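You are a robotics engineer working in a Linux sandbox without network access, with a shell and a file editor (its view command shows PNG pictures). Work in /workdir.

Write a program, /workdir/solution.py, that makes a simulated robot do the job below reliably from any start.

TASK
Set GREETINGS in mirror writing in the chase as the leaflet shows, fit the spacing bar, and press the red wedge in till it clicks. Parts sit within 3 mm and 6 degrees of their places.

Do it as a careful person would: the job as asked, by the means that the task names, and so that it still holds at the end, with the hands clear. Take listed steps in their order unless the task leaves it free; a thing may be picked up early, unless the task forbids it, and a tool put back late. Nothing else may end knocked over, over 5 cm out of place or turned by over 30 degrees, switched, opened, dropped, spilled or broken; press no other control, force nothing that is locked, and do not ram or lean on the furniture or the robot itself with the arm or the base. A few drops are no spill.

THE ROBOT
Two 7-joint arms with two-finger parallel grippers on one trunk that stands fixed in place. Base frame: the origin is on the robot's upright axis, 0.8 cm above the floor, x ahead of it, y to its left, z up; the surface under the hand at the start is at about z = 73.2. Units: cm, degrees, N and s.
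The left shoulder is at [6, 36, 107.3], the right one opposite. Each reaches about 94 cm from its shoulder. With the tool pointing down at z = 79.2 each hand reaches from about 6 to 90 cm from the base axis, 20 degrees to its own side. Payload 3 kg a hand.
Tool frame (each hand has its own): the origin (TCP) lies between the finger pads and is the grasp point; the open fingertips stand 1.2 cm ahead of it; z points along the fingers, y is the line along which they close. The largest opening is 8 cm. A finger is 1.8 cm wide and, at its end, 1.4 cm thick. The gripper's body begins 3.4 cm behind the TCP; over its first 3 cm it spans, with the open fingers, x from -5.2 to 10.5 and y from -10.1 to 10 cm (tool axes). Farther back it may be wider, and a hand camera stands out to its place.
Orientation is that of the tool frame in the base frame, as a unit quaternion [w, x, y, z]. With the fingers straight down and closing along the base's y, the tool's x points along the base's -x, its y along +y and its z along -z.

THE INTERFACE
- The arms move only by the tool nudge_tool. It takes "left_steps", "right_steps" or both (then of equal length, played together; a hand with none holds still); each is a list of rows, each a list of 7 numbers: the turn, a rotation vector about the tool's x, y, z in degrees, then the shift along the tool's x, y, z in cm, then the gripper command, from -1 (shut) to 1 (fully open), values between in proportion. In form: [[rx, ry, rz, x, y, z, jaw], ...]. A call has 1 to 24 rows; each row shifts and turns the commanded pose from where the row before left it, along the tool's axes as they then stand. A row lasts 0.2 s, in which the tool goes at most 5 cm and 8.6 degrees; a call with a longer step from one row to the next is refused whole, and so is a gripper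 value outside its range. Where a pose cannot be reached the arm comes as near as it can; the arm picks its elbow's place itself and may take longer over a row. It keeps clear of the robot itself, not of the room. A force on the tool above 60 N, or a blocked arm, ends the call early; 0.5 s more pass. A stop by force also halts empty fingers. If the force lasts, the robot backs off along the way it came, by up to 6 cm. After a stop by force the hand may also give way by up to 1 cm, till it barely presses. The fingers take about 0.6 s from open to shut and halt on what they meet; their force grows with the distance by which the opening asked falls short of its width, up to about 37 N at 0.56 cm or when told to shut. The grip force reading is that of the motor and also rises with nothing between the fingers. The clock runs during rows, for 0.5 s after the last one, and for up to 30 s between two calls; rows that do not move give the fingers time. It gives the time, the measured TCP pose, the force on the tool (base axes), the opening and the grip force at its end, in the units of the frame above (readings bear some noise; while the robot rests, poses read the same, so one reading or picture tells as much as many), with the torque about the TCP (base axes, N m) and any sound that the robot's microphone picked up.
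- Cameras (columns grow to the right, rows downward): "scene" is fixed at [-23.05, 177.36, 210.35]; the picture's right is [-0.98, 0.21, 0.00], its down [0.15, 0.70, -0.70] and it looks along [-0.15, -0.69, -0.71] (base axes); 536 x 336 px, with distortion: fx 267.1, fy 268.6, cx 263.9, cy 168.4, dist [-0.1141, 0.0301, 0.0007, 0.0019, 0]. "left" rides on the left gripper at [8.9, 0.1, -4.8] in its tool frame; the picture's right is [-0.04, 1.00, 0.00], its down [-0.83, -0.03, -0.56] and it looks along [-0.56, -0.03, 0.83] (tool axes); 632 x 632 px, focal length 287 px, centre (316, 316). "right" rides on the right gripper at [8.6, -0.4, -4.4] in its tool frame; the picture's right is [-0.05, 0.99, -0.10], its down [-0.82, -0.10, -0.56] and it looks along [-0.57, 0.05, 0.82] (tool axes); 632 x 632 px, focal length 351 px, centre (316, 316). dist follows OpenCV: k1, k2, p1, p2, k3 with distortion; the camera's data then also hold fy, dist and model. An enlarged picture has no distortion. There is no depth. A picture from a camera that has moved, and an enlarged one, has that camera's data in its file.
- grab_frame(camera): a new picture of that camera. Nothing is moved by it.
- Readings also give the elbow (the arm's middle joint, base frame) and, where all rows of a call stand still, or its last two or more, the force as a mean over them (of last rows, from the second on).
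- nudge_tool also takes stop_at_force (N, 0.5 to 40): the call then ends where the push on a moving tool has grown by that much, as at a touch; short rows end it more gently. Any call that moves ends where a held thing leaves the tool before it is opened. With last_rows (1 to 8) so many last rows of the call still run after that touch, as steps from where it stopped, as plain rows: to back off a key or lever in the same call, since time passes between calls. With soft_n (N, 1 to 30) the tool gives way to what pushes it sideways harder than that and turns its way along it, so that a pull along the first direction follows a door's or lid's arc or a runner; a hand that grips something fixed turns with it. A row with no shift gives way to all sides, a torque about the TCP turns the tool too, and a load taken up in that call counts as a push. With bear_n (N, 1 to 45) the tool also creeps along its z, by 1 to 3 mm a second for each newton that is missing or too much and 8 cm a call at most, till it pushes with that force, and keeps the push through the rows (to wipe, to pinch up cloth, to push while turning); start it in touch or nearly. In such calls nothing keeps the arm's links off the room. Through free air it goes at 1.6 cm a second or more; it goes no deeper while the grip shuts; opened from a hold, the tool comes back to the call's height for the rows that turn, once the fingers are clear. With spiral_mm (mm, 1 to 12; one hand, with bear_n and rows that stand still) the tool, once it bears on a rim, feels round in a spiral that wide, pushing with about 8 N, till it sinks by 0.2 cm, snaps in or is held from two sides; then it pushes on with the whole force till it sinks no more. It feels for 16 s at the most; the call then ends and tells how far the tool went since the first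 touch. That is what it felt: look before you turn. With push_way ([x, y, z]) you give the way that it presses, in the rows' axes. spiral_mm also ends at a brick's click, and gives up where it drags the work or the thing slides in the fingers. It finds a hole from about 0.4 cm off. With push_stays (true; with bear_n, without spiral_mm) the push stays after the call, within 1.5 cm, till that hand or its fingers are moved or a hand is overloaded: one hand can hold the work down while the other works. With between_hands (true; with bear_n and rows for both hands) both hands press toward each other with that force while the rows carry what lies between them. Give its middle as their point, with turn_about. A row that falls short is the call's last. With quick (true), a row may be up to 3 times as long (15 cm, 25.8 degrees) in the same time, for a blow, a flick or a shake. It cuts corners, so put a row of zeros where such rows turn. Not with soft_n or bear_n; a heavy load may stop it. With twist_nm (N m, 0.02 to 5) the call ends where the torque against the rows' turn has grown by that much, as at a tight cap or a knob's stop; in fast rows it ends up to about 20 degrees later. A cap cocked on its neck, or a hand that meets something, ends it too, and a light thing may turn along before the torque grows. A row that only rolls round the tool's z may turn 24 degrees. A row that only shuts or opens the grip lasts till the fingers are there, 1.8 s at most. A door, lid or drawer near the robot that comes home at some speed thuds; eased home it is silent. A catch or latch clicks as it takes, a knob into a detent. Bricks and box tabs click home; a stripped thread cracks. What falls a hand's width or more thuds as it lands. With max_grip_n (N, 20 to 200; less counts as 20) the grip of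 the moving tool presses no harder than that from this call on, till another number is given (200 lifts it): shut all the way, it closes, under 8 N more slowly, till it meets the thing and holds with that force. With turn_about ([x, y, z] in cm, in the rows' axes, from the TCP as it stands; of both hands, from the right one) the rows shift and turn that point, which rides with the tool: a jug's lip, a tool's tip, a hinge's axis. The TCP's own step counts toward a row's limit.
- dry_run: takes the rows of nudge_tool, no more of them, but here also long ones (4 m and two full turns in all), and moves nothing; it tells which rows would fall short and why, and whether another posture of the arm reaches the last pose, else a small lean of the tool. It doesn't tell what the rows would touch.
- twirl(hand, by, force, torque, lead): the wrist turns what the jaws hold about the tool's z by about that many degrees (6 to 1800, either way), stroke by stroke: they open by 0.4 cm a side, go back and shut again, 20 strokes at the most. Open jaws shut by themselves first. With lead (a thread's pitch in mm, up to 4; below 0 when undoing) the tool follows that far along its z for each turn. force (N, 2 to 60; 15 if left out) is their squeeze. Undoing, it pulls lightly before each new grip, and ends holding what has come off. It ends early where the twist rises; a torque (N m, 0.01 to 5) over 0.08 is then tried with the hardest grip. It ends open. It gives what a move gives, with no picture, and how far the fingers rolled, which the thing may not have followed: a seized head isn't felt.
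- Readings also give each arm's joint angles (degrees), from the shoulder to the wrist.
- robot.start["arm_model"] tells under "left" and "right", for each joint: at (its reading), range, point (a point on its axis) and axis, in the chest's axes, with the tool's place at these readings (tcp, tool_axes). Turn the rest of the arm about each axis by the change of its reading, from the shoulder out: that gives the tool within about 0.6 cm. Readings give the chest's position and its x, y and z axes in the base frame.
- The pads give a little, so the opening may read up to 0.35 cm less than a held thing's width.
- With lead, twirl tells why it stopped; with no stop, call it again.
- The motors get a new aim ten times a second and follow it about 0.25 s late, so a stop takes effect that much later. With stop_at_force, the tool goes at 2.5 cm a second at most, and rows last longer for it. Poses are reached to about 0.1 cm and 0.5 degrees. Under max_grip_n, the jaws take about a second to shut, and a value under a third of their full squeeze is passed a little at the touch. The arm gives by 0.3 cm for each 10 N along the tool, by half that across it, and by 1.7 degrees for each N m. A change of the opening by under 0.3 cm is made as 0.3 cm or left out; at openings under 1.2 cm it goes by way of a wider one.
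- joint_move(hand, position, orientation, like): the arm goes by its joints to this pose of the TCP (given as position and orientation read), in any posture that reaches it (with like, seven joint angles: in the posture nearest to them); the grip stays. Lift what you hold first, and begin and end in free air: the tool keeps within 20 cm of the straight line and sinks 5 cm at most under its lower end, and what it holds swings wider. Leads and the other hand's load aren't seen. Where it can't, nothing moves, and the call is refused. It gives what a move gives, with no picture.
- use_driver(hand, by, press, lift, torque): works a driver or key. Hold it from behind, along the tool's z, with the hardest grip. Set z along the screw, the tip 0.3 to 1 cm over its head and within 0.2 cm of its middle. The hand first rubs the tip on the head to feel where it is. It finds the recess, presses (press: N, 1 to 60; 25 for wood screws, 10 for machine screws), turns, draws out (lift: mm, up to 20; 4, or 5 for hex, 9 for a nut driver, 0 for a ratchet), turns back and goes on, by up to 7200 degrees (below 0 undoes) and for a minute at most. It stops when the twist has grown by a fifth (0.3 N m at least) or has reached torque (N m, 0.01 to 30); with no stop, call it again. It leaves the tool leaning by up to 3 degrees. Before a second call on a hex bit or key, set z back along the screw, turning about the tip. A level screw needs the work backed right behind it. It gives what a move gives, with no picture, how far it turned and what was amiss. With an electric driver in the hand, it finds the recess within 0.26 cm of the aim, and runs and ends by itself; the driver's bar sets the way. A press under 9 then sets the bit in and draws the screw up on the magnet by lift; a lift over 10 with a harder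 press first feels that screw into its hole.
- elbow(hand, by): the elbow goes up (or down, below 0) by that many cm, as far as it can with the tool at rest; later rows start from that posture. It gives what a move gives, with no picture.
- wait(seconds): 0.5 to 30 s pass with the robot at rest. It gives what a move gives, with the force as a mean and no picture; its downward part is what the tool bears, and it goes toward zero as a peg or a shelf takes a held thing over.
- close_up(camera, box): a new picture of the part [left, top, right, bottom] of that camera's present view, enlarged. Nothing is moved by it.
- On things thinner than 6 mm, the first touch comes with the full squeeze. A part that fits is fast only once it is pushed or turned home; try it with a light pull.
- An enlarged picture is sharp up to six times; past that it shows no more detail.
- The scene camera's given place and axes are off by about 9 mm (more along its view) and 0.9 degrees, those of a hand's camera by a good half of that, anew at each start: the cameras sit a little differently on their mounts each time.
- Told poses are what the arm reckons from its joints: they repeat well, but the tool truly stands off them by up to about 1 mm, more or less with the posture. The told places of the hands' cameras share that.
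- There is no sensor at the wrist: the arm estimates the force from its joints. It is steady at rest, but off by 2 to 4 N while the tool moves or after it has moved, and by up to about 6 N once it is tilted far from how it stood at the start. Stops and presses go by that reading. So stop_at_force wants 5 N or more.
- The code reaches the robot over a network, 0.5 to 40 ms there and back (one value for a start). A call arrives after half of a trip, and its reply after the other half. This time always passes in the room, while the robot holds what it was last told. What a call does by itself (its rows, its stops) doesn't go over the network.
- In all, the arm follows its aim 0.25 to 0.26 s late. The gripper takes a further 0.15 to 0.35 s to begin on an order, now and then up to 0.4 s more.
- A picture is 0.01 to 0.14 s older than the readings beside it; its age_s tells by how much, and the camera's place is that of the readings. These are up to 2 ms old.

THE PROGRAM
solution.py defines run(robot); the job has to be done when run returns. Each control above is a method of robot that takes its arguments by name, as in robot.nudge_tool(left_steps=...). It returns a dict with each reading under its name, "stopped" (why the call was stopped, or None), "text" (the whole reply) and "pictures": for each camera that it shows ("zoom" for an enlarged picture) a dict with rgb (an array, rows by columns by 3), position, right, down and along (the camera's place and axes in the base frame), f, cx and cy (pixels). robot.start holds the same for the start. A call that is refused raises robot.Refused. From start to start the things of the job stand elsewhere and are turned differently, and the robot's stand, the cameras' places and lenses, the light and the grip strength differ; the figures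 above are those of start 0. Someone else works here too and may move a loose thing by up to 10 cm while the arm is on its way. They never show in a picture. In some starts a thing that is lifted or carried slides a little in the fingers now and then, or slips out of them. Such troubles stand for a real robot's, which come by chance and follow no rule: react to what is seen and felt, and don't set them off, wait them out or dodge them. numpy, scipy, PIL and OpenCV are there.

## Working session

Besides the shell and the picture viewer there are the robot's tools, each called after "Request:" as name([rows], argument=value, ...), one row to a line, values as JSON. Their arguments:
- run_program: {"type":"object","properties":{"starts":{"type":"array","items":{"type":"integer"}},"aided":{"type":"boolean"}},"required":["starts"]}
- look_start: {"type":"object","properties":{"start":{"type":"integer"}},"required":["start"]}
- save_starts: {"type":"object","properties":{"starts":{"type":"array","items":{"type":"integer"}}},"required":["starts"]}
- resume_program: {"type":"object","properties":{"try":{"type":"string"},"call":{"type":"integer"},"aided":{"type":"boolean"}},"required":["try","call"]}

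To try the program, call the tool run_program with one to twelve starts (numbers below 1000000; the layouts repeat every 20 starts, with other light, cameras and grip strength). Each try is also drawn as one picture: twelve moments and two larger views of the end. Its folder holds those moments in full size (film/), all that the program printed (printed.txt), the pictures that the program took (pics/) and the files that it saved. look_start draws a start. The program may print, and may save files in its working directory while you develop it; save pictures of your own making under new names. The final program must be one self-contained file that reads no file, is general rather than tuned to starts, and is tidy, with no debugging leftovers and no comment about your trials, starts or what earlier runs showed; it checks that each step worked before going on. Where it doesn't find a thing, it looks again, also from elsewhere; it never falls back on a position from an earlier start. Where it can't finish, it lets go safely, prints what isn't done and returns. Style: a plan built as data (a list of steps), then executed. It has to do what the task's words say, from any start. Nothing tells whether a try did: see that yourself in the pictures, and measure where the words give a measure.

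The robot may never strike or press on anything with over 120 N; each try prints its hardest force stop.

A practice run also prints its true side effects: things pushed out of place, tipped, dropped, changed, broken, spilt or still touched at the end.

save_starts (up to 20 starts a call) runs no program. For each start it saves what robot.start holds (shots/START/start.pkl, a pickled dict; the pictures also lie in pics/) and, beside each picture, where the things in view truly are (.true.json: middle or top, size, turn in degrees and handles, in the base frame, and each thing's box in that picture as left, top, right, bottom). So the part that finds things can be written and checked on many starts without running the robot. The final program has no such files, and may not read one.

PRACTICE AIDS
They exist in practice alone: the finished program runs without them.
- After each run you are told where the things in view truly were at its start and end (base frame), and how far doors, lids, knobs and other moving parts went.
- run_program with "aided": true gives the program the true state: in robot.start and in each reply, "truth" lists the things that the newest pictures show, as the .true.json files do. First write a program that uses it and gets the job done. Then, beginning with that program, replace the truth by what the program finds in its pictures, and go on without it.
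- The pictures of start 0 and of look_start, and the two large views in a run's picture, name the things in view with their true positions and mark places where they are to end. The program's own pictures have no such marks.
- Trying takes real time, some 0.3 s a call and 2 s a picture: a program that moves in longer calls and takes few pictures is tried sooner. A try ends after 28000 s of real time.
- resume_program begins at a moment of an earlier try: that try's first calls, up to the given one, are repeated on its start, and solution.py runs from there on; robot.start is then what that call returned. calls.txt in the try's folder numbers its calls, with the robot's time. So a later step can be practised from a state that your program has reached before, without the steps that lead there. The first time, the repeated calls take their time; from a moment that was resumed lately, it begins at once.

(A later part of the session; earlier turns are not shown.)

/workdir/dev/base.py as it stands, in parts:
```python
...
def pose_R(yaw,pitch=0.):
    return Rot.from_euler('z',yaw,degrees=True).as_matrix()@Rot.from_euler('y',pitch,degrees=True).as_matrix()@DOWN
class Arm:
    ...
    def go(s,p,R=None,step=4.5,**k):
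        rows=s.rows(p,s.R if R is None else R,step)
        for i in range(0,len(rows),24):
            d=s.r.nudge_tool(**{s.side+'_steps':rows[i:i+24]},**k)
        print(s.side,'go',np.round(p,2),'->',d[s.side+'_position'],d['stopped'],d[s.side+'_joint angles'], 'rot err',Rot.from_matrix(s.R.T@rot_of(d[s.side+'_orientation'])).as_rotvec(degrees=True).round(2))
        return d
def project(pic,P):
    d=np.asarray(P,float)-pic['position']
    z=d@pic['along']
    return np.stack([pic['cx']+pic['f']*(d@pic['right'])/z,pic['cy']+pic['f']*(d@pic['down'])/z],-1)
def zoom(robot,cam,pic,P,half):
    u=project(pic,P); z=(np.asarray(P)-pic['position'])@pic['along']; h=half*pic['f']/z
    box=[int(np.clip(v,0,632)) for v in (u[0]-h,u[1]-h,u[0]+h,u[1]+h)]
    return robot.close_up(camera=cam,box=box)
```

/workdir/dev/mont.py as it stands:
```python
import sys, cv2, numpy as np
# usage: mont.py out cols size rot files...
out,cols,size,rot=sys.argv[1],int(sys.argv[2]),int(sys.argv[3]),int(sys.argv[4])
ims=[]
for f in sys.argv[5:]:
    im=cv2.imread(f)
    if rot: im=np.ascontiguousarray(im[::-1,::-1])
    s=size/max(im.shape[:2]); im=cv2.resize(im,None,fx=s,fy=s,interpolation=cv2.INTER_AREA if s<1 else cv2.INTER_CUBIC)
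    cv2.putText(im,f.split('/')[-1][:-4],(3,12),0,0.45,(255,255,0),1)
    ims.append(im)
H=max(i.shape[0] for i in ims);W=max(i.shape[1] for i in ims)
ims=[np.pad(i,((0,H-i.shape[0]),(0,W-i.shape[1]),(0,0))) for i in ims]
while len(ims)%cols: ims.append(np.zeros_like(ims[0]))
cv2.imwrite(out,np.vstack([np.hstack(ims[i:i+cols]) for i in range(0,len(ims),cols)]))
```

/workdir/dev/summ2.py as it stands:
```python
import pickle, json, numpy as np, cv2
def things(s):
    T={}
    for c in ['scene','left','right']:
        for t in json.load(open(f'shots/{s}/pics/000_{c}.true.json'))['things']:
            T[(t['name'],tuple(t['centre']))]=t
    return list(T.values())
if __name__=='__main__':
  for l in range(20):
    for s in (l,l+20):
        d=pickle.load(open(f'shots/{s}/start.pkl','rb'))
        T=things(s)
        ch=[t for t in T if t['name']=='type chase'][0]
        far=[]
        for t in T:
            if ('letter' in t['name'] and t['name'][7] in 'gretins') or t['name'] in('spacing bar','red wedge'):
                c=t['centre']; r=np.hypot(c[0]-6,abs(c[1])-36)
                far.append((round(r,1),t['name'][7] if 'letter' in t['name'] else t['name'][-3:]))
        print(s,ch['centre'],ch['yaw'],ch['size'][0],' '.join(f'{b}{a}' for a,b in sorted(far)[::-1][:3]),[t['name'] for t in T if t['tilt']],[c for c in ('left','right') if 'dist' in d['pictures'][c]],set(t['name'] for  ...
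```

Request:
run_program(starts=[0], aided=true)

```text
start 0: the program ran to its end; ended at 52 s after 60 calls; force stops 0; side effects: none; picture: runs/004_start0/film.png
truly, at the start (base frame, cm): type chase middle [67.6, -14.5, 74.1], turned -91.0 degrees; letter g block middle [72.4, 20.9, 74.8], turned 16.0 degrees; letter r block middle [66.1, 11.3, 74.8], turned 167.0 degrees; letter e block middle [70.4, 10.6, 74.8], turned -125.0 degrees; letter e block middle [67.9, 27.9, 74.8], turned 16.0 degrees; letter t block middle [67.2, 15.9, 74.8], turned 69.0 degrees; letter i block middle [78.9, 8.0, 74.8], turned 20.0 degrees; letter n block middle [75.3, 24.8, 74.8], turned 144.0 degrees; letter g block middle [80.5, 20.8, 74.8], turned 114.0 degrees; letter s block middle [72.5, 15.0, 74.8], turned -13.0 degrees; spacing bar middle [68.1, -43.7, 74.6], turned -12.0 degrees; red wedge middle [68.5, -38.1, 74.6], turned 109.0 degrees; letter o block middle [66.8, 22.6, 74.9], turned -102.0 degrees; type tray middle [73.1, 18.6, 73.6], turned -102.0 degrees; letter a block middle [79.5, 14.6, 74.8], turned 81.0 degrees; furniture tray middle [68.7, -41.6, 73.6], turned -115.0 degrees
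truly, at the end (base frame, cm): type chase middle [68.8, -14.5, 74.1], turned -90.0 degrees; letter g block middle [72.4, 20.9, 74.8], turned 16.0 degrees; letter r block middle [66.1, 11.3, 74.8], turned 167.0 degrees; letter e block middle [70.4, 10.6, 74.8], turned -125.0 degrees; letter t block middle [67.2, 15.9, 74.8], turned 69.0 degrees; letter i block middle [78.9, 8.0, 74.8], turned 20.0 degrees; letter n block middle [75.3, 24.8, 74.8], turned 144.0 degrees; letter g block middle [80.5, 20.8, 74.8], turned 114.0 degrees; letter s block middle [72.5, 15.0, 74.8], turned -13.0 degrees; spacing bar middle [68.1, -43.7, 74.6], turned -12.0 degrees; red wedge middle [68.5, -38.1, 74.6], turned 109.0 degrees; type leaflet middle [96.1, -17.4, 86.5], turned -96.0 degrees; furniture tray middle [68.7, -41.6, 73.6], turned -115.0 degrees; letter o block middle [66.8, 22.6, 74.9], turned -102.0 degrees; letter a block middle [79.5, 14.6, 74.8], turned 81.0 degrees; type tray middle [73.1, 18.6, 73.6], turned -102.0 degrees
1] [-1.7, -1.5, 7.1] 0.0 28.8 None
cmd 74.80 37.0 [67.57, -14.46, 75.21] [-3.5, -2.0, 9.2] 0.0 28.7 None
cmd 74.70 37.8 [67.57, -14.45, 75.21] [-4.1, -2.4, 12.1] 0.0 28.8 None
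cmd 74.60 38.5 [67.58, -14.44, 75.21] [-4.3, -2.1, 13.3] 0.0 28.7 None
cmd 74.50 39.2 [67.58, -14.43, 75.21] [-6.0, -3.2, 15.9] 0.0 28.7 None
right go [ 67.6 -14.5  80. ] -> [67.58, -14.56, 79.93] None [22.1, 39.9, -3.0, 102.9, 2.9, 37.2, 17.5] rot err [0.11 0.   0.11]
up 40.2 [67.58, -14.56, 79.93] [1.5, 0.2, -0.9] 0.0 28.5 None
right go [ 67.6 -14.5  75.4] -> [67.6, -14.49, 75.46] None [21.8, 45.5, -2.6, 100.9, 3.1, 33.7, 17.4] rot err [ 0.11 -0.11  0.11]
cmd 69.00 41.9 [69.03, -14.48, 75.38] [-0.1, -0.5, -0.6] 0.0 29.2 None
cmd 69.15 42.6 [69.12, -14.52, 75.38] [-1.4, -0.8, 0.0] 0.0 28.7 None
cmd 69.30 43.3 [69.23, -14.55, 75.36] [-3.2, 0.4, 0.7] 0.0 29.0 None
cmd 69.45 44.1 [69.23, -14.54, 75.36] [-9.4, -1.3, 2.8] 0.0 29.2 None
cmd 69.60 44.8 [69.35, -14.47, 75.4] [-8.6, 0.4, 2.8] 0.0 28.7 None
cmd 69.75 45.5 [69.52, -14.47, 75.39] [-9.0, -0.1, 3.0] 0.0 28.7 None
cmd 69.90 46.3 [69.62, -14.45, 75.36] [-9.5, 0.3, 2.7] 0.0 28.8 None
cmd 70.05 47.0 [69.74, -14.45, 75.31] [-8.2, 1.1, 2.6] 0.0 28.2 None
cmd 70.20 47.8 [69.88, -14.47, 75.32] [-9.5, 0.7, 2.9] 0.0 29.4 None
cmd 70.35 48.5 [70.05, -14.45, 75.35] [-11.7, 0.3, 3.4] 0.0 28.9 None
cmd 70.50 49.2 [70.24, -14.45, 75.35] [-8.7, 0.1, 1.1] 0.0 28.7 None
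cmd 70.65 50.0 [70.39, -14.47, 75.36] [-8.9, 0.6, 2.2] 0.0 29.0 None
t: 50.0
left_position: [50.01, 30.02, 99.94]
left_orientation: [0.002, 0.002, 1.0, -0.001]
left_ft_force: [0.9, 1.4, 1.6]
left_torque: [-0.23, 0.28, 0.04]
left_gripper_width: 8.0
left_finger_force: 0.2
left_joint angles: [0.7, -12.3, 7.0, 143.8, 2.1, 48.2, 6.0]
left_elbow: [7.21, 35.01, 139.9]
right_position: [70.39, -14.47, 75.36]
right_orientation: [-0.002, 0.001, 1.0, -0.001]
right_ft_force: [-8.9, 0.6, 2.2]
right_torque: [0.01, -0.1, 0.08]
right_gripper_width: 0.0
right_finger_force: 29.0
right_joint angles: [20.8, 49.4, -2.6, 93.3, 3.1, 37.6, 16.8]
right_elbow: [33.62, -25.92, 121.6]
right joints allow a turn about the tool's z of: [120.0, -260.0]
chest position: [-0.02, -0.0, 107.3]
chest axes: [[1.0, 0.0, 0.0002], [0.0, 1.0, 0.0], [-0.0002, 0.0, 1.0]]
right go [ 68.6 -14.5  75.4] -> [68.55, -14.5, 75.38] None [21.4, 46.8, -2.6, 98.5, 3.1, 34.7, 17.2] rot err [ 0.11 -0.11  0.11]
right go [ 68.6 -14.5  85.4] -> [68.57, -14.55, 85.37] None [21.7, 35.3, -3.1, 101.4, 2.3, 43.3, 17.6] rot err [ 0.11 -0.11  0.11]
```

```bash
cd /workdir; R=$(ls -d runs/* | tail -1); cut -c1-700 $R/printed.txt | head -70; python3 dev/mont.py out/a.jpg 3 632 1 $R/pics/*zoom.png
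```

```text
{'stopped': None, 'text': 'left hand would fall short: row 1, 2 (row 1: the arm is stretched; short by 4.0 cm and 0.0 degrees; no clear posture reaches the last pose from here)', 'left hand would fall short': 'row 1, 2 (row 1: the arm is stretched; short by 4.0 cm and 0.0 degrees; no clear posture reaches the last pose from here)', 'truth': [{'name': 'type chase', 'centre': [67.6, -14.5, 74.1], 'size': [27.7, 10.5, 1.7], 'yaw': -91.0, 'tilt': 0, 'foot_top_z': [73.2, 74.9]}, {'name': 'letter g block', 'centre': [72.4, 20.9, 74.8], 'size': [2.6, 3.2, 2.2], 'yaw': 16.0, 'tilt': 0, 'foot_top_z': [73.6, 75.9]}, {'name': 'letter r block', 'centre': [66.1, 11.3, 74.8], 'size': [2.4, 3.2, 2.2], 'yaw
{'stopped': None, 'text': 'every row is in reach', 'every row is in reach': '', 'truth': [{'name': 'type chase', 'centre': [67.6, -14.5, 74.1], 'size': [27.7, 10.5, 1.7], 'yaw': -91.0, 'tilt': 0, 'foot_top_z': [73.2, 74.9]}, {'name': 'letter g block', 'centre': [72.4, 20.9, 74.8], 'size': [2.6, 3.2, 2.2], 'yaw': 16.0, 'tilt': 0, 'foot_top_z': [73.6, 75.9]}, {'name': 'letter r block', 'centre': [66.1, 11.3, 74.8], 'size': [2.4, 3.2, 2.2], 'yaw': 167.0, 'tilt': 0, 'foot_top_z': [73.6, 75.9]}, {'name': 'letter e block', 'centre': [70.4, 10.6, 74.8], 'size': [2.0, 3.2, 2.2], 'yaw': -125.0, 'tilt': 0, 'foot_top_z': [73.6, 75.9]}, {'name': 'letter e block', 'centre': [67.9, 27.9, 74.8], 'size': [2
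right go [ 55 -10  95] -> [54.97, -9.91, 94.97] None [15.7, 10.5, 12.6, 124.5, -3.4, 45.7, 30.6] rot err [0.23 0.34 0.11]
left go [55 12 96] -> [55.09, 11.97, 95.99] None [16.3, 6.2, 3.7, 132.0, 52.9, 41.7, -111.0] rot err [-0.26  0.13  0.25]
right go [ 55 -10  95] -> [54.97, -9.99, 94.99] None [7.6, 10.9, 20.6, 124.6, -5.2, 45.6, -58.5] rot err [-0.32  0.   -0.16]
right go [ 55 -10  95] -> [54.98, -10.0, 94.99] None [7.6, 10.9, 20.6, 124.6, -5.2, 45.6, -58.4] rot err [-0.32  0.   -0.  ]
shut 8.8 [54.98, -10.0, 94.99] [1.1, -0.4, 0.0] 0.0 28.6 None
left go [ 50  30 100] -> [50.07, 30.02, 100.01] None [0.7, -12.3, 7.0, 143.7, 2.1, 48.4, 5.9] rot err [ 0.11 -0.23  0.23]
right go [ 55 -14  80] -> [54.97, -13.95, 80.03] None [8.3, 27.0, 14.4, 128.6, -14.7, 26.1, -55.6] rot err [-0.16  0.   -0.  ]
right go [ 55.  -14.   74.8] -> [55.03, -13.94, 74.77] None [10.9, 34.7, 11.2, 126.1, -17.9, 20.9, -53.1] rot err [-0.32  0.   -0.  ]
above 14.1 [55.03, -13.94, 74.77] [1.0, -1.3, 1.8] 0.0 28.7 None
cmd 74.70 14.9 [55.0, -13.94, 74.66] [0.9, -1.2, 1.8] 0.0 28.7 None
cmd 74.60 15.6 [54.99, -13.95, 74.56] [0.6, -0.8, 2.3] 0.0 28.5 None
cmd 74.50 16.4 [55.02, -13.97, 74.45] [0.7, -0.8, 1.9] 0.0 28.3 None
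cmd 74.40 17.1 [55.03, -13.96, 74.45] [0.4, -1.0, 3.7] 0.0 28.6 None
cmd 74.30 17.8 [55.03, -13.96, 74.45] [0.9, -0.8, 4.3] 0.0 28.5 None
cmd 74.20 18.6 [55.03, -13.96, 74.44] [-0.2, -1.4, 7.3] 0.0 28.9 None
cmd 74.10 19.3 [55.03, -13.96, 74.44] [-1.3, -2.1, 10.0] 0.0 28.2 None
cmd 74.00 20.1 [55.03, -13.96, 74.44] [-2.4, -2.4, 12.5] 0.0 28.4 None
right go [ 55 -14  80] -> [54.94, -14.05, 80.0] None [8.0, 27.0, 14.6, 128.8, -15.1, 25.9, -55.2] rot err [-0.16  0.   -0.  ]
up 21.0 [54.94, -14.05, 80.0] [1.0, 0.0, -1.3] 0.0 28.9 None
right go [ 71.5 -14.   80. ] -> [71.46, -13.99, 80.04] None [21.2, 45.6, -3.0, 92.0, 3.7, 42.6, 16.8] rot err [-0.23  0.23  0.46]
right go [ 71.5 -14.   76.5] -> [71.47, -14.02, 76.52] None [20.9, 49.7, -2.8, 90.6, 3.7, 39.9, 16.5] rot err [-0.23  0.23  0.23]
above 24.8 [71.47, -14.02, 76.52] [0.5, 0.2, 0.4] 0.0 28.4 None
cmd 76.40 25.6 [71.48, -14.02, 76.39] [0.8, -0.2, 0.0] 0.0 28.8 None
cmd 76.30 26.3 [71.46, -14.02, 76.32] [0.9, -0.7, 1.1] 0.0 28.7 None
cmd 76.20 27.0 [71.46, -14.0, 76.18] [1.5, -0.1, 1.6] 0.0 28.5 None
cmd 76.10 27.8 [71.48, -14.0, 76.16] [1.5, 0.1, 2.7] 0.0 28.6 None
cmd 76.00 28.5 [71.48, -13.99, 76.16] [0.0, -0.3, 5.6] 0.0 28.3 None
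cmd 75.90 29.3 [71.48, -13.99, 76.16] [-1.2, -0.7, 7.7] 0.0 28.7 None
cmd 75.80 30.0 [71.48, -13.99, 76.16] [-2.3, -0.9, 9.5] 0.0 28.5 None
cmd 75.70 30.7 [71.48, -13.99, 76.15] [-3.5, -1.4, 11.5] 0.0 28.7 None
right go [ 71.5 -14.   80. ] -> [71.46, -14.04, 80.02] None [21.0, 45.6, -2.9, 92.2, 3.5, 42.4, 16.6] rot err [-0.23  0.11  0.23]
up 31.6 [71.46, -14.04, 80.02] [0.9, -0.1, -0.6] 0.0 28.5 None
right go [ 67.6 -14.5  80. ] -> [67.56, -14.55, 79.94] None [22.0, 39.9, -3.0, 103.0, 3.3, 37.1, 17.3] rot err [-0.11  0.    0.23]
right go [ 67.6 -14.5  75.3] -> [67.59, -14.49, 75.31] None [21.9, 45.7, -2.7, 100.8, 3.3, 33.6, 17.3] rot err [0.11 0.   0.11]
above 33.3 [67.59, -14.49, 75.31] [0.4, -0.1, 0.4] 0.0 28.5 None
cmd 75.20 34.0 [67.56, -14.46, 75.21] [0.6, -0.3, 1.1] 0.0 28.9 None
cmd 75.10 34.8 [67.57, -14.46, 75.21] [0.1, -0.8, 2.8] 0.0 28.2 None
cmd 75.00 35.5 [67.57, -14.46, 75.21] [-0.8, -1.1, 5.1] 0.0 28.5 None
cmd 74.90 36.3 [67.57, -14.46, 75.21] [-1.7, -1.5, 7.1] 0.0 28.8 None
cmd 74.80 37.0 [67.57, -14.46, 75.21] [-3.5, -2.0, 9.2] 0.0 28.7 None
cmd 74.70 37.8 [67.57, -14.45, 75.21] [-4.1, -2.4, 12.1] 0.0 28.8 None
cmd 74.60 38.5 [67.58, -14.44, 75.21] [-4.3, -2.1, 13.3] 0.0 28.7 None
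cmd 74.50 39.2 [67.58, -14.43, 75.21] [-6.0, -3.2, 15.9] 0.0 28.7 None
right go [ 67.6 -14.5  80. ] -> [67.58, -14.56, 79.93] None [22.1, 39.9, -3.0, 102.9, 2.9, 37.2, 17.5] rot err [0.11 0.   0.11]
up 40.2 [67.58, -14.56, 79.93] [1.5, 0.2, -0.9] 0.0 28.5 None
right go [ 67.6 -14.5  75.4] -> [67.6, -14.49, 75.46] None [21.8, 45.5, -2.6, 100.9, 3.1, 33.7, 17.4] rot err [ 0.11 -0.11  0.11]
cmd 69.00 41.9 [69.03, -14.48, 75.38] [-0.1, -0.5, -0.6] 0.0 29.2 None
cmd 69.15 42.6 [69.12, -14.52, 75.38] [-1.4, -0.8, 0.0] 0.0 28.7 None
cmd 69.30 43.3 [69.23, -14.55, 75.36] [-3.2, 0.4, 0.7] 0.0 29.0 None
cmd 69.45 44.1 [69.23, -14.54, 75.36] [-9.4, -1.3, 2.8] 0.0 29.2 None
cmd 69.60 44.8 [69.35, -14.47, 75.4] [-8.6, 0.4, 2.8] 0.0 28.7 None
cmd 69.75 45.5 [69.52, -14.47, 75.39] [-9.0, -0.1, 3.0] 0.0 28.7 None
cmd 69.90 46.3 [69.62, -14.45, 75.36] [-9.5, 0.3, 2.7] 0.0 28.8 None
cmd 70.05 47.0 [69.74, -14.45, 75.31] [-8.2, 1.1, 2.6] 0.0 28.2 None
cmd 70.20 47.8 [69.88, -14.47, 75.32] [-9.5, 0.7, 2.9] 0.0 29.4 None
cmd 70.35 48.5 [70.05, -14.45, 75.35] [-11.7, 0.3, 3.4] 0.0 28.9 None
cmd 70.50 49.2 [70.24, -14.45, 75.35] [-8.7, 0.1, 1.1] 0.0 28.7 None
cmd 70.65 50.0 [70.39, -14.47, 75.36] [-8.9, 0.6, 2.2] 0.0 29.0 None
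t: 50.0
left_position: [50.01, 30.02, 99.94]
left_orientation: [0.002, 0.002, 1.0, -0.001]
left_ft_force: [0.9, 1.4, 1.6]
left_torque: [-0.23, 0.28, 0.04]
left_gripper_width: 8.0
left_finger_force: 0.2
left_joint angles: [0.7, -12.3, 7.0, 143.8, 2.1, 48.2, 6.0]
left_elbow: [7.21, 35.01, 139.9]
right_position: [70.39, -14.47, 75.36]
```

View /workdir/out/a.jpg

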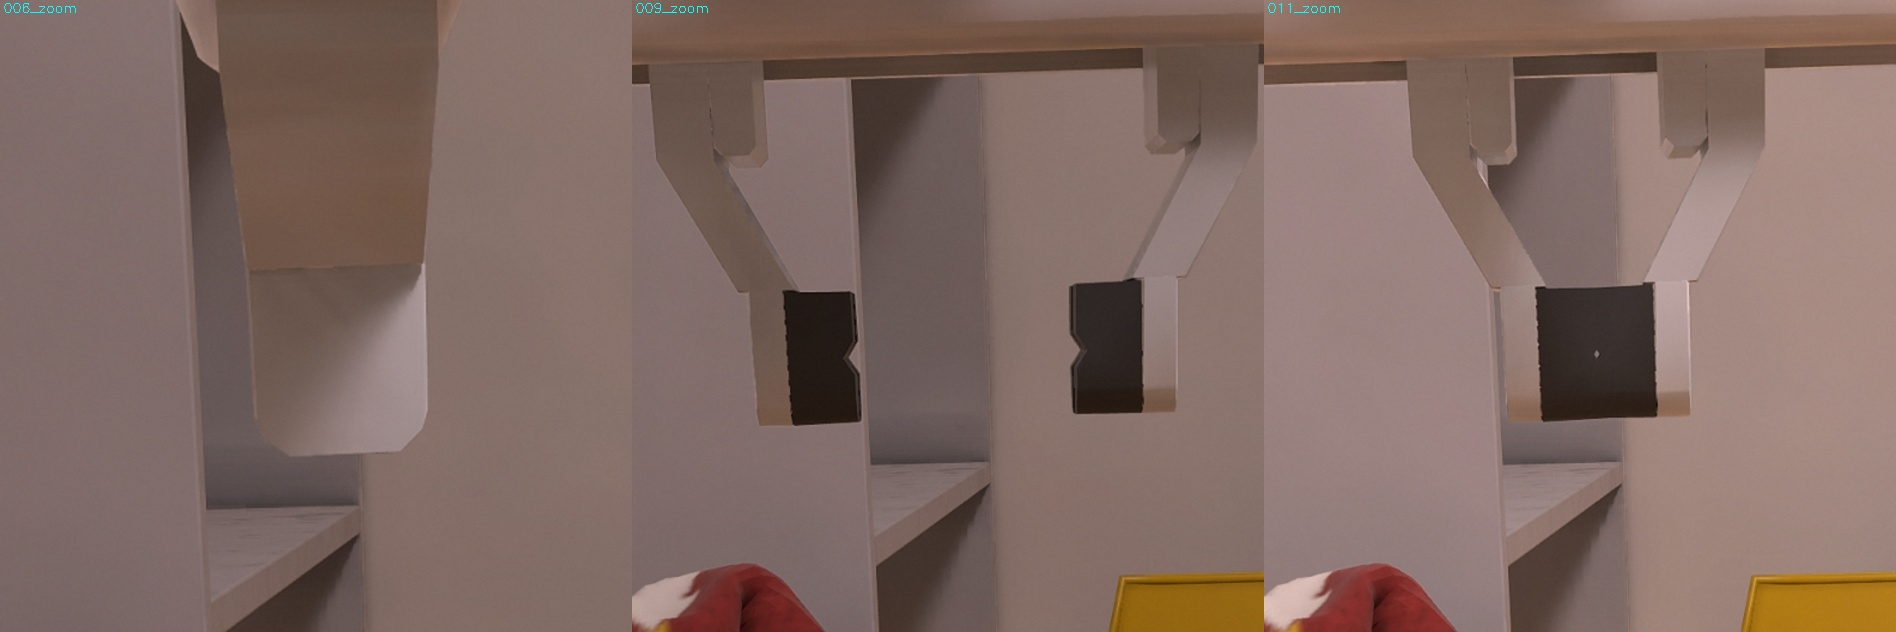

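```bash
cd /workdir; cat > dev/mosaic.py <<'E'
import sys; sys.path.insert(0,'dev')
from summ2 import things
from base import *
ims=[]
for s in range(20):
    d=pickle.load(open(f'shots/{s}/start.pkl','rb'))
    z=[t for t in things(s) if t['name']=='type chase'][0]['foot_top_z'][0]
    X,Y=np.meshgrid(np.arange(108,30,-1/3.),np.arange(70,-90,-1/3.),indexing='ij')
    P=np.stack([X,Y,np.full_like(X,z)],-1)
    out=np.zeros(X.shape+(3,),np.uint8);best=np.full(X.shape,1e9)
    for c in ('left','right'):
        p=d['pictures'][c];u=project(p,P).astype(np.float32)
        im=cv2.remap(p['rgb'][...,::-1].copy(),u[...,0],u[...,1],cv2.INTER_LINEAR)
        sc=np.abs(Y-p['position'][1])+1e9*((u<0)|(u>631)).any(-1)
        m=sc<best;out[m]=im[m];best[m]=sc[m]
    out=(255*(out/255.)**.75).astype(np.uint8)
    for x in range(40,101,20):
        for y in range(-80,61,20): cv2.circle(out,(int((70-y)*3),int((108-x)*3)),1 if y else 2,(255,255,0),-1)
    cv2.putText(out,str(s),(3,225),0,0.6,(255,255,255),2)
    ims.append(out)
cv2.imwrite('out/a.jpg',np.vstack([np.hstack(ims[i:i+4]) for i in range(0,20,4)]))
E
python3 dev/mosaic.py
```

```text
(no output)
```

View /workdir/out/a.jpg

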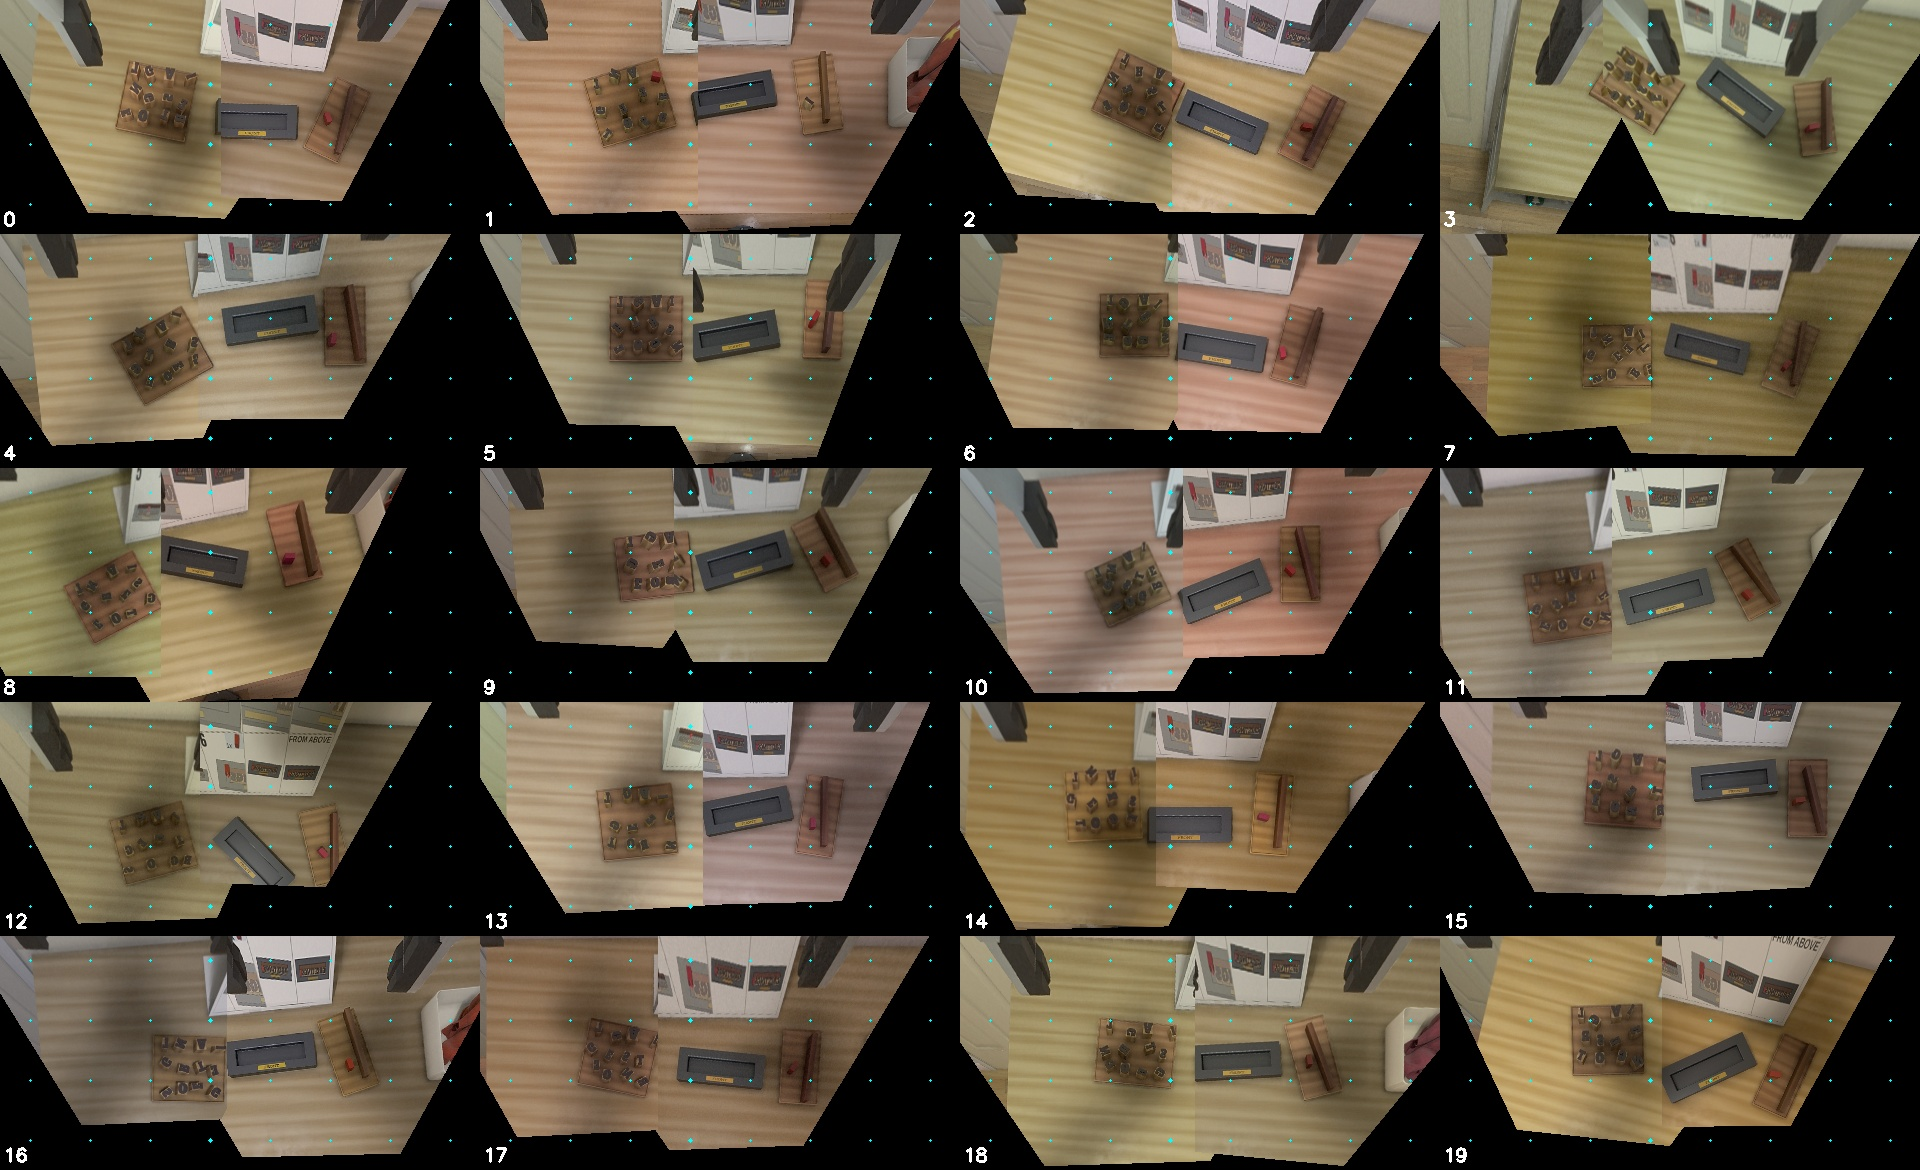

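```bash
cd /workdir; sed -i 's/^        print(s.side,.go.*$/        pass/' dev/base.py; cat dev/base.py > solution.py; cat >> solution.py <<'E'
def run(robot):
    L=Arm(robot,'left');Rr=Arm(robot,'right')
    T={(t['name'],tuple(t['centre'])):t for t in robot.start['truth']}
    data=[]
    def still(a): 
        robot.nudge_tool(**{a.side+'_steps':[[0,0,0,0,0,0,a.jaw]]*2})
        d=robot.grab_frame(camera=a.side)
        for t in d['truth']: T[(t['name'],tuple(t['centre']))]=t
        data.append(('frame',a.side,None,d['pictures'][a.side]))
        return d['pictures'][a.side]
    def get(n): return [t for t in T.values() if t['name']==n][0]
    tr=np.array(get('type tray')['centre']);ch=get('type chase');c=np.array(ch['centre'])
    for off in ([0,0,17],[-3,7,13]):
        L.go(tr+off,pose_R(0,12));pic=still(L)
        for t in list(T.values()):
            if 'letter' in t['name']:
                data.append(('letter','left',t,zoom(robot,'left',pic,np.array(t['centre'])+[0,0,.7],2.9)['pictures']['zoom']))
    L.go([45,35,100],pose_R(0))
    ax=np.array([np.cos(np.radians(ch['yaw'])),np.sin(np.radians(ch['yaw'])),0])
    for off,yaw in (([3,0,16],0),([-6,0,14],0),([0,-7,14],ch['yaw']+180)):
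        Rr.go(c+off,pose_R(yaw,5));pic=still(Rr)
        for k in (-10,0,10):
            try: data.append(('chase','right',ch,zoom(robot,'right',pic,c+k*ax,7.5)['pictures']['zoom']))
            except robot.Refused as e: print(e)
    for n,h in (('red wedge',2.5),('spacing bar',12)):
        t=get(n)
        for yaw,off in ((0,[0,0,9]),(90,[0,0,6])):
            Rr.go(np.array(t['centre'])+off,pose_R(yaw));pic=still(Rr)
            data.append((n,'right',t,zoom(robot,'right',pic,np.array(t['centre']),h)['pictures']['zoom']))
    Rr.go([50,-14,92],pose_R(0))
    L.go([50,16,99],pose_R(-90,-35));pic=still(L)
    data.append(('hand','left',None,zoom(robot,'left',pic,[50,-14,101],14)['pictures']['zoom']))
    Rr.go([50,-14,92],pose_R(90))
    data.append(('hand','left',None,zoom(robot,'left',pic,[50,-14,101],14)['pictures']['zoom']))
    pickle.dump(data,open('data.pkl','wb'))
E
```

```text
(no output)
```

Request:
run_program(starts=[11], aided=true)

```text
start 11: the program ran to its end; ended at 42 s after 72 calls; force stops 0; side effects: none; picture: runs/005_start11/film.png
truly, at the start (base frame, cm): type chase middle [63.6, -5.5, 75.5], turned -75.0 degrees; letter g block middle [56.3, 22.5, 76.1], turned 153.0 degrees; letter r block middle [64.1, 27.5, 76.1], turned 99.0 degrees; letter e block middle [64.5, 17.7, 76.1], turned 36.0 degrees; letter e block middle [55.0, 35.7, 76.1], turned 162.0 degrees; letter t block middle [70.8, 31.1, 76.1], turned 105.0 degrees; letter i block middle [71.0, 20.8, 76.1], turned 100.0 degrees; letter n block middle [58.1, 17.1, 76.1], turned -9.0 degrees; letter g block middle [60.2, 38.4, 76.1], turned 73.0 degrees; letter s block middle [61.7, 32.1, 76.1], turned 130.0 degrees; spacing bar middle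 [71.2, -33.7, 76.0], turned -142.0 degrees; red wedge middle [64.4, -31.2, 76.0], turned 133.0 degrees; letter o block middle [55.4, 30.3, 76.1], turned -81.0 degrees; type tray middle [63.3, 28.3, 75.0], turned -81.0 degrees; letter l block middle [69.1, 38.7, 76.2], turned -83.0 degrees; letter a block middle [71.1, 26.4, 76.2], turned 102.0 degrees
truly, at the end (base frame, cm): type chase middle [63.6, -5.5, 75.5], turned -75.0 degrees; letter g block middle [56.3, 22.5, 76.1], turned 153.0 degrees; letter r block middle [64.1, 27.5, 76.1], turned 99.0 degrees; letter e block middle [64.5, 17.7, 76.1], turned 36.0 degrees; letter e block middle [55.0, 35.7, 76.1], turned 162.0 degrees; letter t block middle [70.8, 31.1, 76.1], turned 105.0 degrees; letter i block middle [71.0, 20.8, 76.1], turned 100.0 degrees; letter n block middle [58.1, 17.1, 76.1], turned -9.0 degrees; letter g block middle [60.2, 38.4, 76.1], turned 73.0 degrees; letter s block middle [61.7, 32.1, 76.1], turned 130.0 degrees; spacing bar middle [71.2, -33.7, 76.0], turned -142.0 degrees; red wedge middle [64.4, -31.2, 76.0], turned 133.0 degrees; letter o block middle [55.4, 30.3, 76.1], turned -81.0 degrees; type tray middle [63.3, 28.3, 75.0], turned -81.0 degrees; furniture tray middle [70.0, -32.3, 75.0], turned -62.0 degrees; letter a block middle [71.1, 26.4, 76.2], turned 102.0 degrees
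```

```bash
cd /workdir; R=$(ls -d runs/* | tail -1); ls $R; cp $R/data.pkl dev/geo11.pkl; python3 - <<'E'
import sys; sys.path.insert(0,'dev')
from base import *
D=pickle.load(open('dev/geo11.pkl','rb'))
ims=[]
for k,side,t,p in D:
    if k!='letter': continue
    a=np.radians(t['yaw']);ex=np.array([np.cos(a),np.sin(a),0]);ey=np.array([-np.sin(a),np.cos(a),0])
    g=np.linspace(-2.5,2.5,235)
    P=np.array([*t['centre'][:2],t['foot_top_z'][1]])+g[None,:,None]*ex-g[:,None,None]*ey
    u=project(p,P).astype(np.float32)
    ims.append((t['name'],cv2.remap(p['rgb'][...,::-1].copy(),u[...,0],u[...,1],cv2.INTER_LINEAR)))
ims=[i for n,i in sorted(ims,key=lambda x:x[0])]
while len(ims)%8: ims.append(ims[0]*0)
cv2.imwrite('out/a.jpg',np.vstack([np.hstack(ims[i:i+8]) for i in range(0,len(ims),8)]))
ims=[]
for k,side,t,p in D:
    if k in('hand','red wedge'):
        im=p['rgb'][...,::-1].copy()
        if k=='hand':
            for x in range(-12,13,2):
                for z in range(0,23,2):
                    u=project(p,[50+x,-14,92+z]);cv2.circle(im,tuple(map(int,u)),2 if x==0 else 1,(0,255,0),-1)
        ims.append(cv2.resize(im[::-1,::-1],(480,480)))
cv2.imwrite('out/b.jpg',np.hstack(ims))
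print([p['rgb'].shape[:2] for k,s,t,p in D if k=='chase'])
E
```

```text
calls.txt
data.pkl
film
film.png
pics
printed.txt
solution.py
[(632, 632), (632, 632), (632, 632), (632, 632), (632, 632), (632, 632), (632, 632), (632, 632), (632, 632)]
```

View /workdir/out/a.jpg

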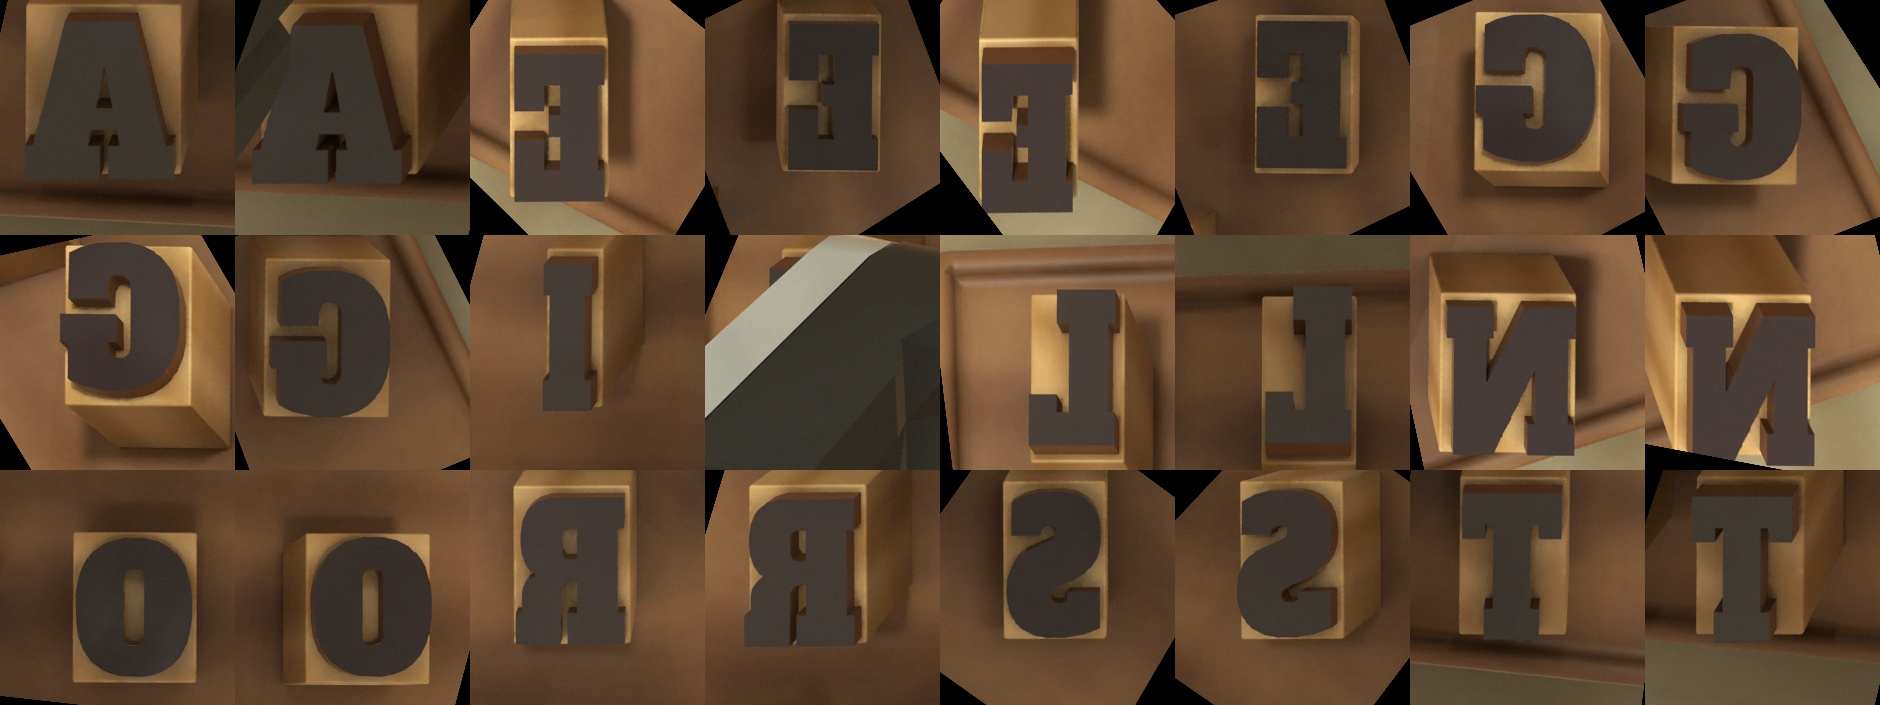

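View /workdir/out/b.jpg

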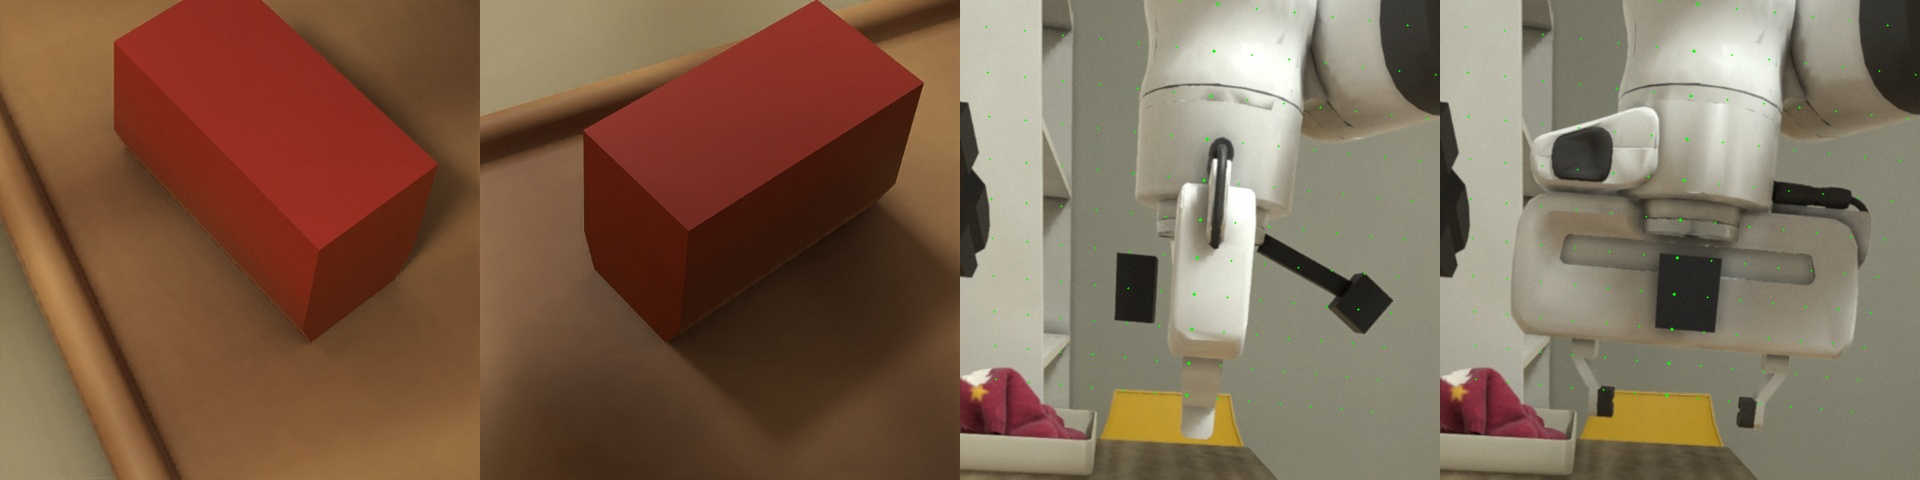

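```bash
cd /workdir; cat > dev/extract.py <<'E'
import sys; sys.path.insert(0,'dev')
from base import *
from scipy.optimize import least_squares
D=pickle.load(open('dev/geo11.pkl','rb'))
def corr(p,x):
    R=np.stack([p['right'],p['down'],p['along']],1);q=dict(p)
    q['position']=p['position']+R@x[:3];R=R@Rot.from_rotvec(x[3:6]).as_matrix()
    q['right'],q['down'],q['along']=R.T;q['cx']=p['cx']-.5;q['cy']=p['cy']-.5
    return q
def mask(t,p,dz=0):
    a=np.radians(t['yaw']);ex=np.array([np.cos(a),np.sin(a),0]);ey=np.array([-np.sin(a),np.cos(a),0])
    g=np.arange(-270,271)/100
    o=np.array([*t['centre'][:2],t['foot_top_z'][1]+dz])
    P=o+g[None,:,None]*ex+g[:,None,None]*ey
    u=project(p,P).astype(np.float32)
    im=cv2.remap(p['rgb'].astype(np.float32),u[...,0],u[...,1],cv2.INTER_LINEAR,borderValue=(200,100,50))
    l=np.log(cv2.GaussianBlur(im,(0,0),.8)+5);f=l[...,0]-l[...,2]+.3*l[...,1]
    ink=np.percentile(f[170:370,220:320],25);col=np.median(l[170:370,220:320][f[170:370,220:320]<ink+.05],0)
    m=((f<ink+.24)&(l[...,1]>col[1]-.3)).astype(np.uint8)
    m=cv2.morphologyEx(m,cv2.MORPH_OPEN,np.ones((7,7),np.uint8))
    n,lab,st,cen=cv2.connectedComponentsWithStats(m);k=1+st[1:,4].argmax()
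    return (lab==k).astype(np.uint8),o,ex,ey,im
L=[(t,p) for k,s,t,p in D if k=='letter']
obs=[]
for t,p in L:
    p0=corr(p,np.zeros(6));m,o,ex,ey,im=mask(t,p0);x,y,w,h=cv2.boundingRect(m)
    if 290<h<350 and t['name'][7] in 'gretins':
        for sy in(-1,1): obs.append((p,project(p0,o+ex*(x+w/2-270.5)/100+ey*(y+h/2+sy*h/2-270.5)/100),o,ey*sy))
r=least_squares(lambda x:np.concatenate([(project(corr(p,x),o+e*x[6])-u)/p['f']*20 for p,u,o,e in obs]+[x[:3]*.05]),[0,0,0,0,0,0,1.6])
print(r.x.round(4),np.std(r.fun))
out={};vis=[]
for t,p in L:
    p0=corr(p,r.x);m,o,ex,ey,im=mask(t,p0);x,y,w,h=cv2.boundingRect(m)
    v=p0['position']-o;el=v[2]/np.linalg.norm(v)
    print(t['name'][7],t['size'][:2],w,h,x+w/2-270.5,y+h/2-270.5,round(el,2),end=' | ')
    n=t['name'][7].upper()
    if 280<h<370 and (n not in out or out[n][0]<el): out[n]=(el,m,im)
pickle.dump((out,r.x),open('dev/masks.pkl','wb'))
for n,(el,m,im) in sorted(out.items()):
    im=np.clip(im*1.5,0,255).astype(np.uint8)[...,::-1].copy()
    cv2.drawContours(im,cv2.findContours(m,cv2.RETR_LIST,cv2.CHAIN_APPROX_NONE)[0],-1,(0,255,0),1)
    vis.append(im[70:470,90:450][::-1])
cv2.imwrite('out/a.jpg',np.vstack([np.hstack(vis[:5]),np.hstack(vis[5:])]))
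E
python3 dev/extract.py
```

```text
[ 2.5000e-01  2.1430e-01  3.1480e-01 -5.2000e-03  7.2000e-03 -1.4000e-03
  1.5518e+00] 0.022221232714141104
g [2.7, 3.4] 249 308 1.0 0.5 0.95 | r [2.5, 3.4] 229 312 3.0 -3.5 0.92 | e [2.1, 3.4] 190 311 1.5 4.0 0.82 | e [2.1, 3.4] 190 309 -2.5 1.0 0.95 | t [2.3, 3.4] 210 317 2.5 3.0 0.81 | i [1.2, 3.4] 101 310 5.0 -5.5 0.77 | n [2.9, 3.4] 271 313 -2.0 2.0 0.86 | g [2.7, 3.4] 251 308 0.0 1.5 0.89 | s [2.2, 3.4] 197 309 0.0 -2.0 0.95 | o [2.7, 3.2] 245 292 4.0 2.5 1.0 | l [2.0, 3.6] 183 332 -5.0 1.5 0.78 | a [3.3, 3.7] 313 336 2.0 -1.5 0.8 | g [2.7, 3.4] 249 310 0.0 3.5 0.77 | r [2.5, 3.4] 230 312 -0.5 -3.5 0.76 | e [2.1, 3.4] 191 311 0.0 0.0 0.61 | e [2.1, 3.4] 190 309 -1.5 1.0 0.99 | t [2.3, 3.4] 212 313 -1.5 4.0 0.67 | i [1.2, 3.4] 541 472 0.0 -34.5 0.58 | n [2.9, 3.4] 270 313 -1.5 -1.0 0.65 | g [2.7, 3.4] 252 310 -1.5 1.5 0.9 | s [2.2, 3.4] 199 309 -1.0 -1.0 0.86 | o [2.7, 3.2] 245 291 3.0 2.0 0.94 | l [2.0, 3.6] 183 334 -4.0 2.5 0.71 | a [3.3, 3.7] 424 455 -58.5 43.0 0.63 | 
```

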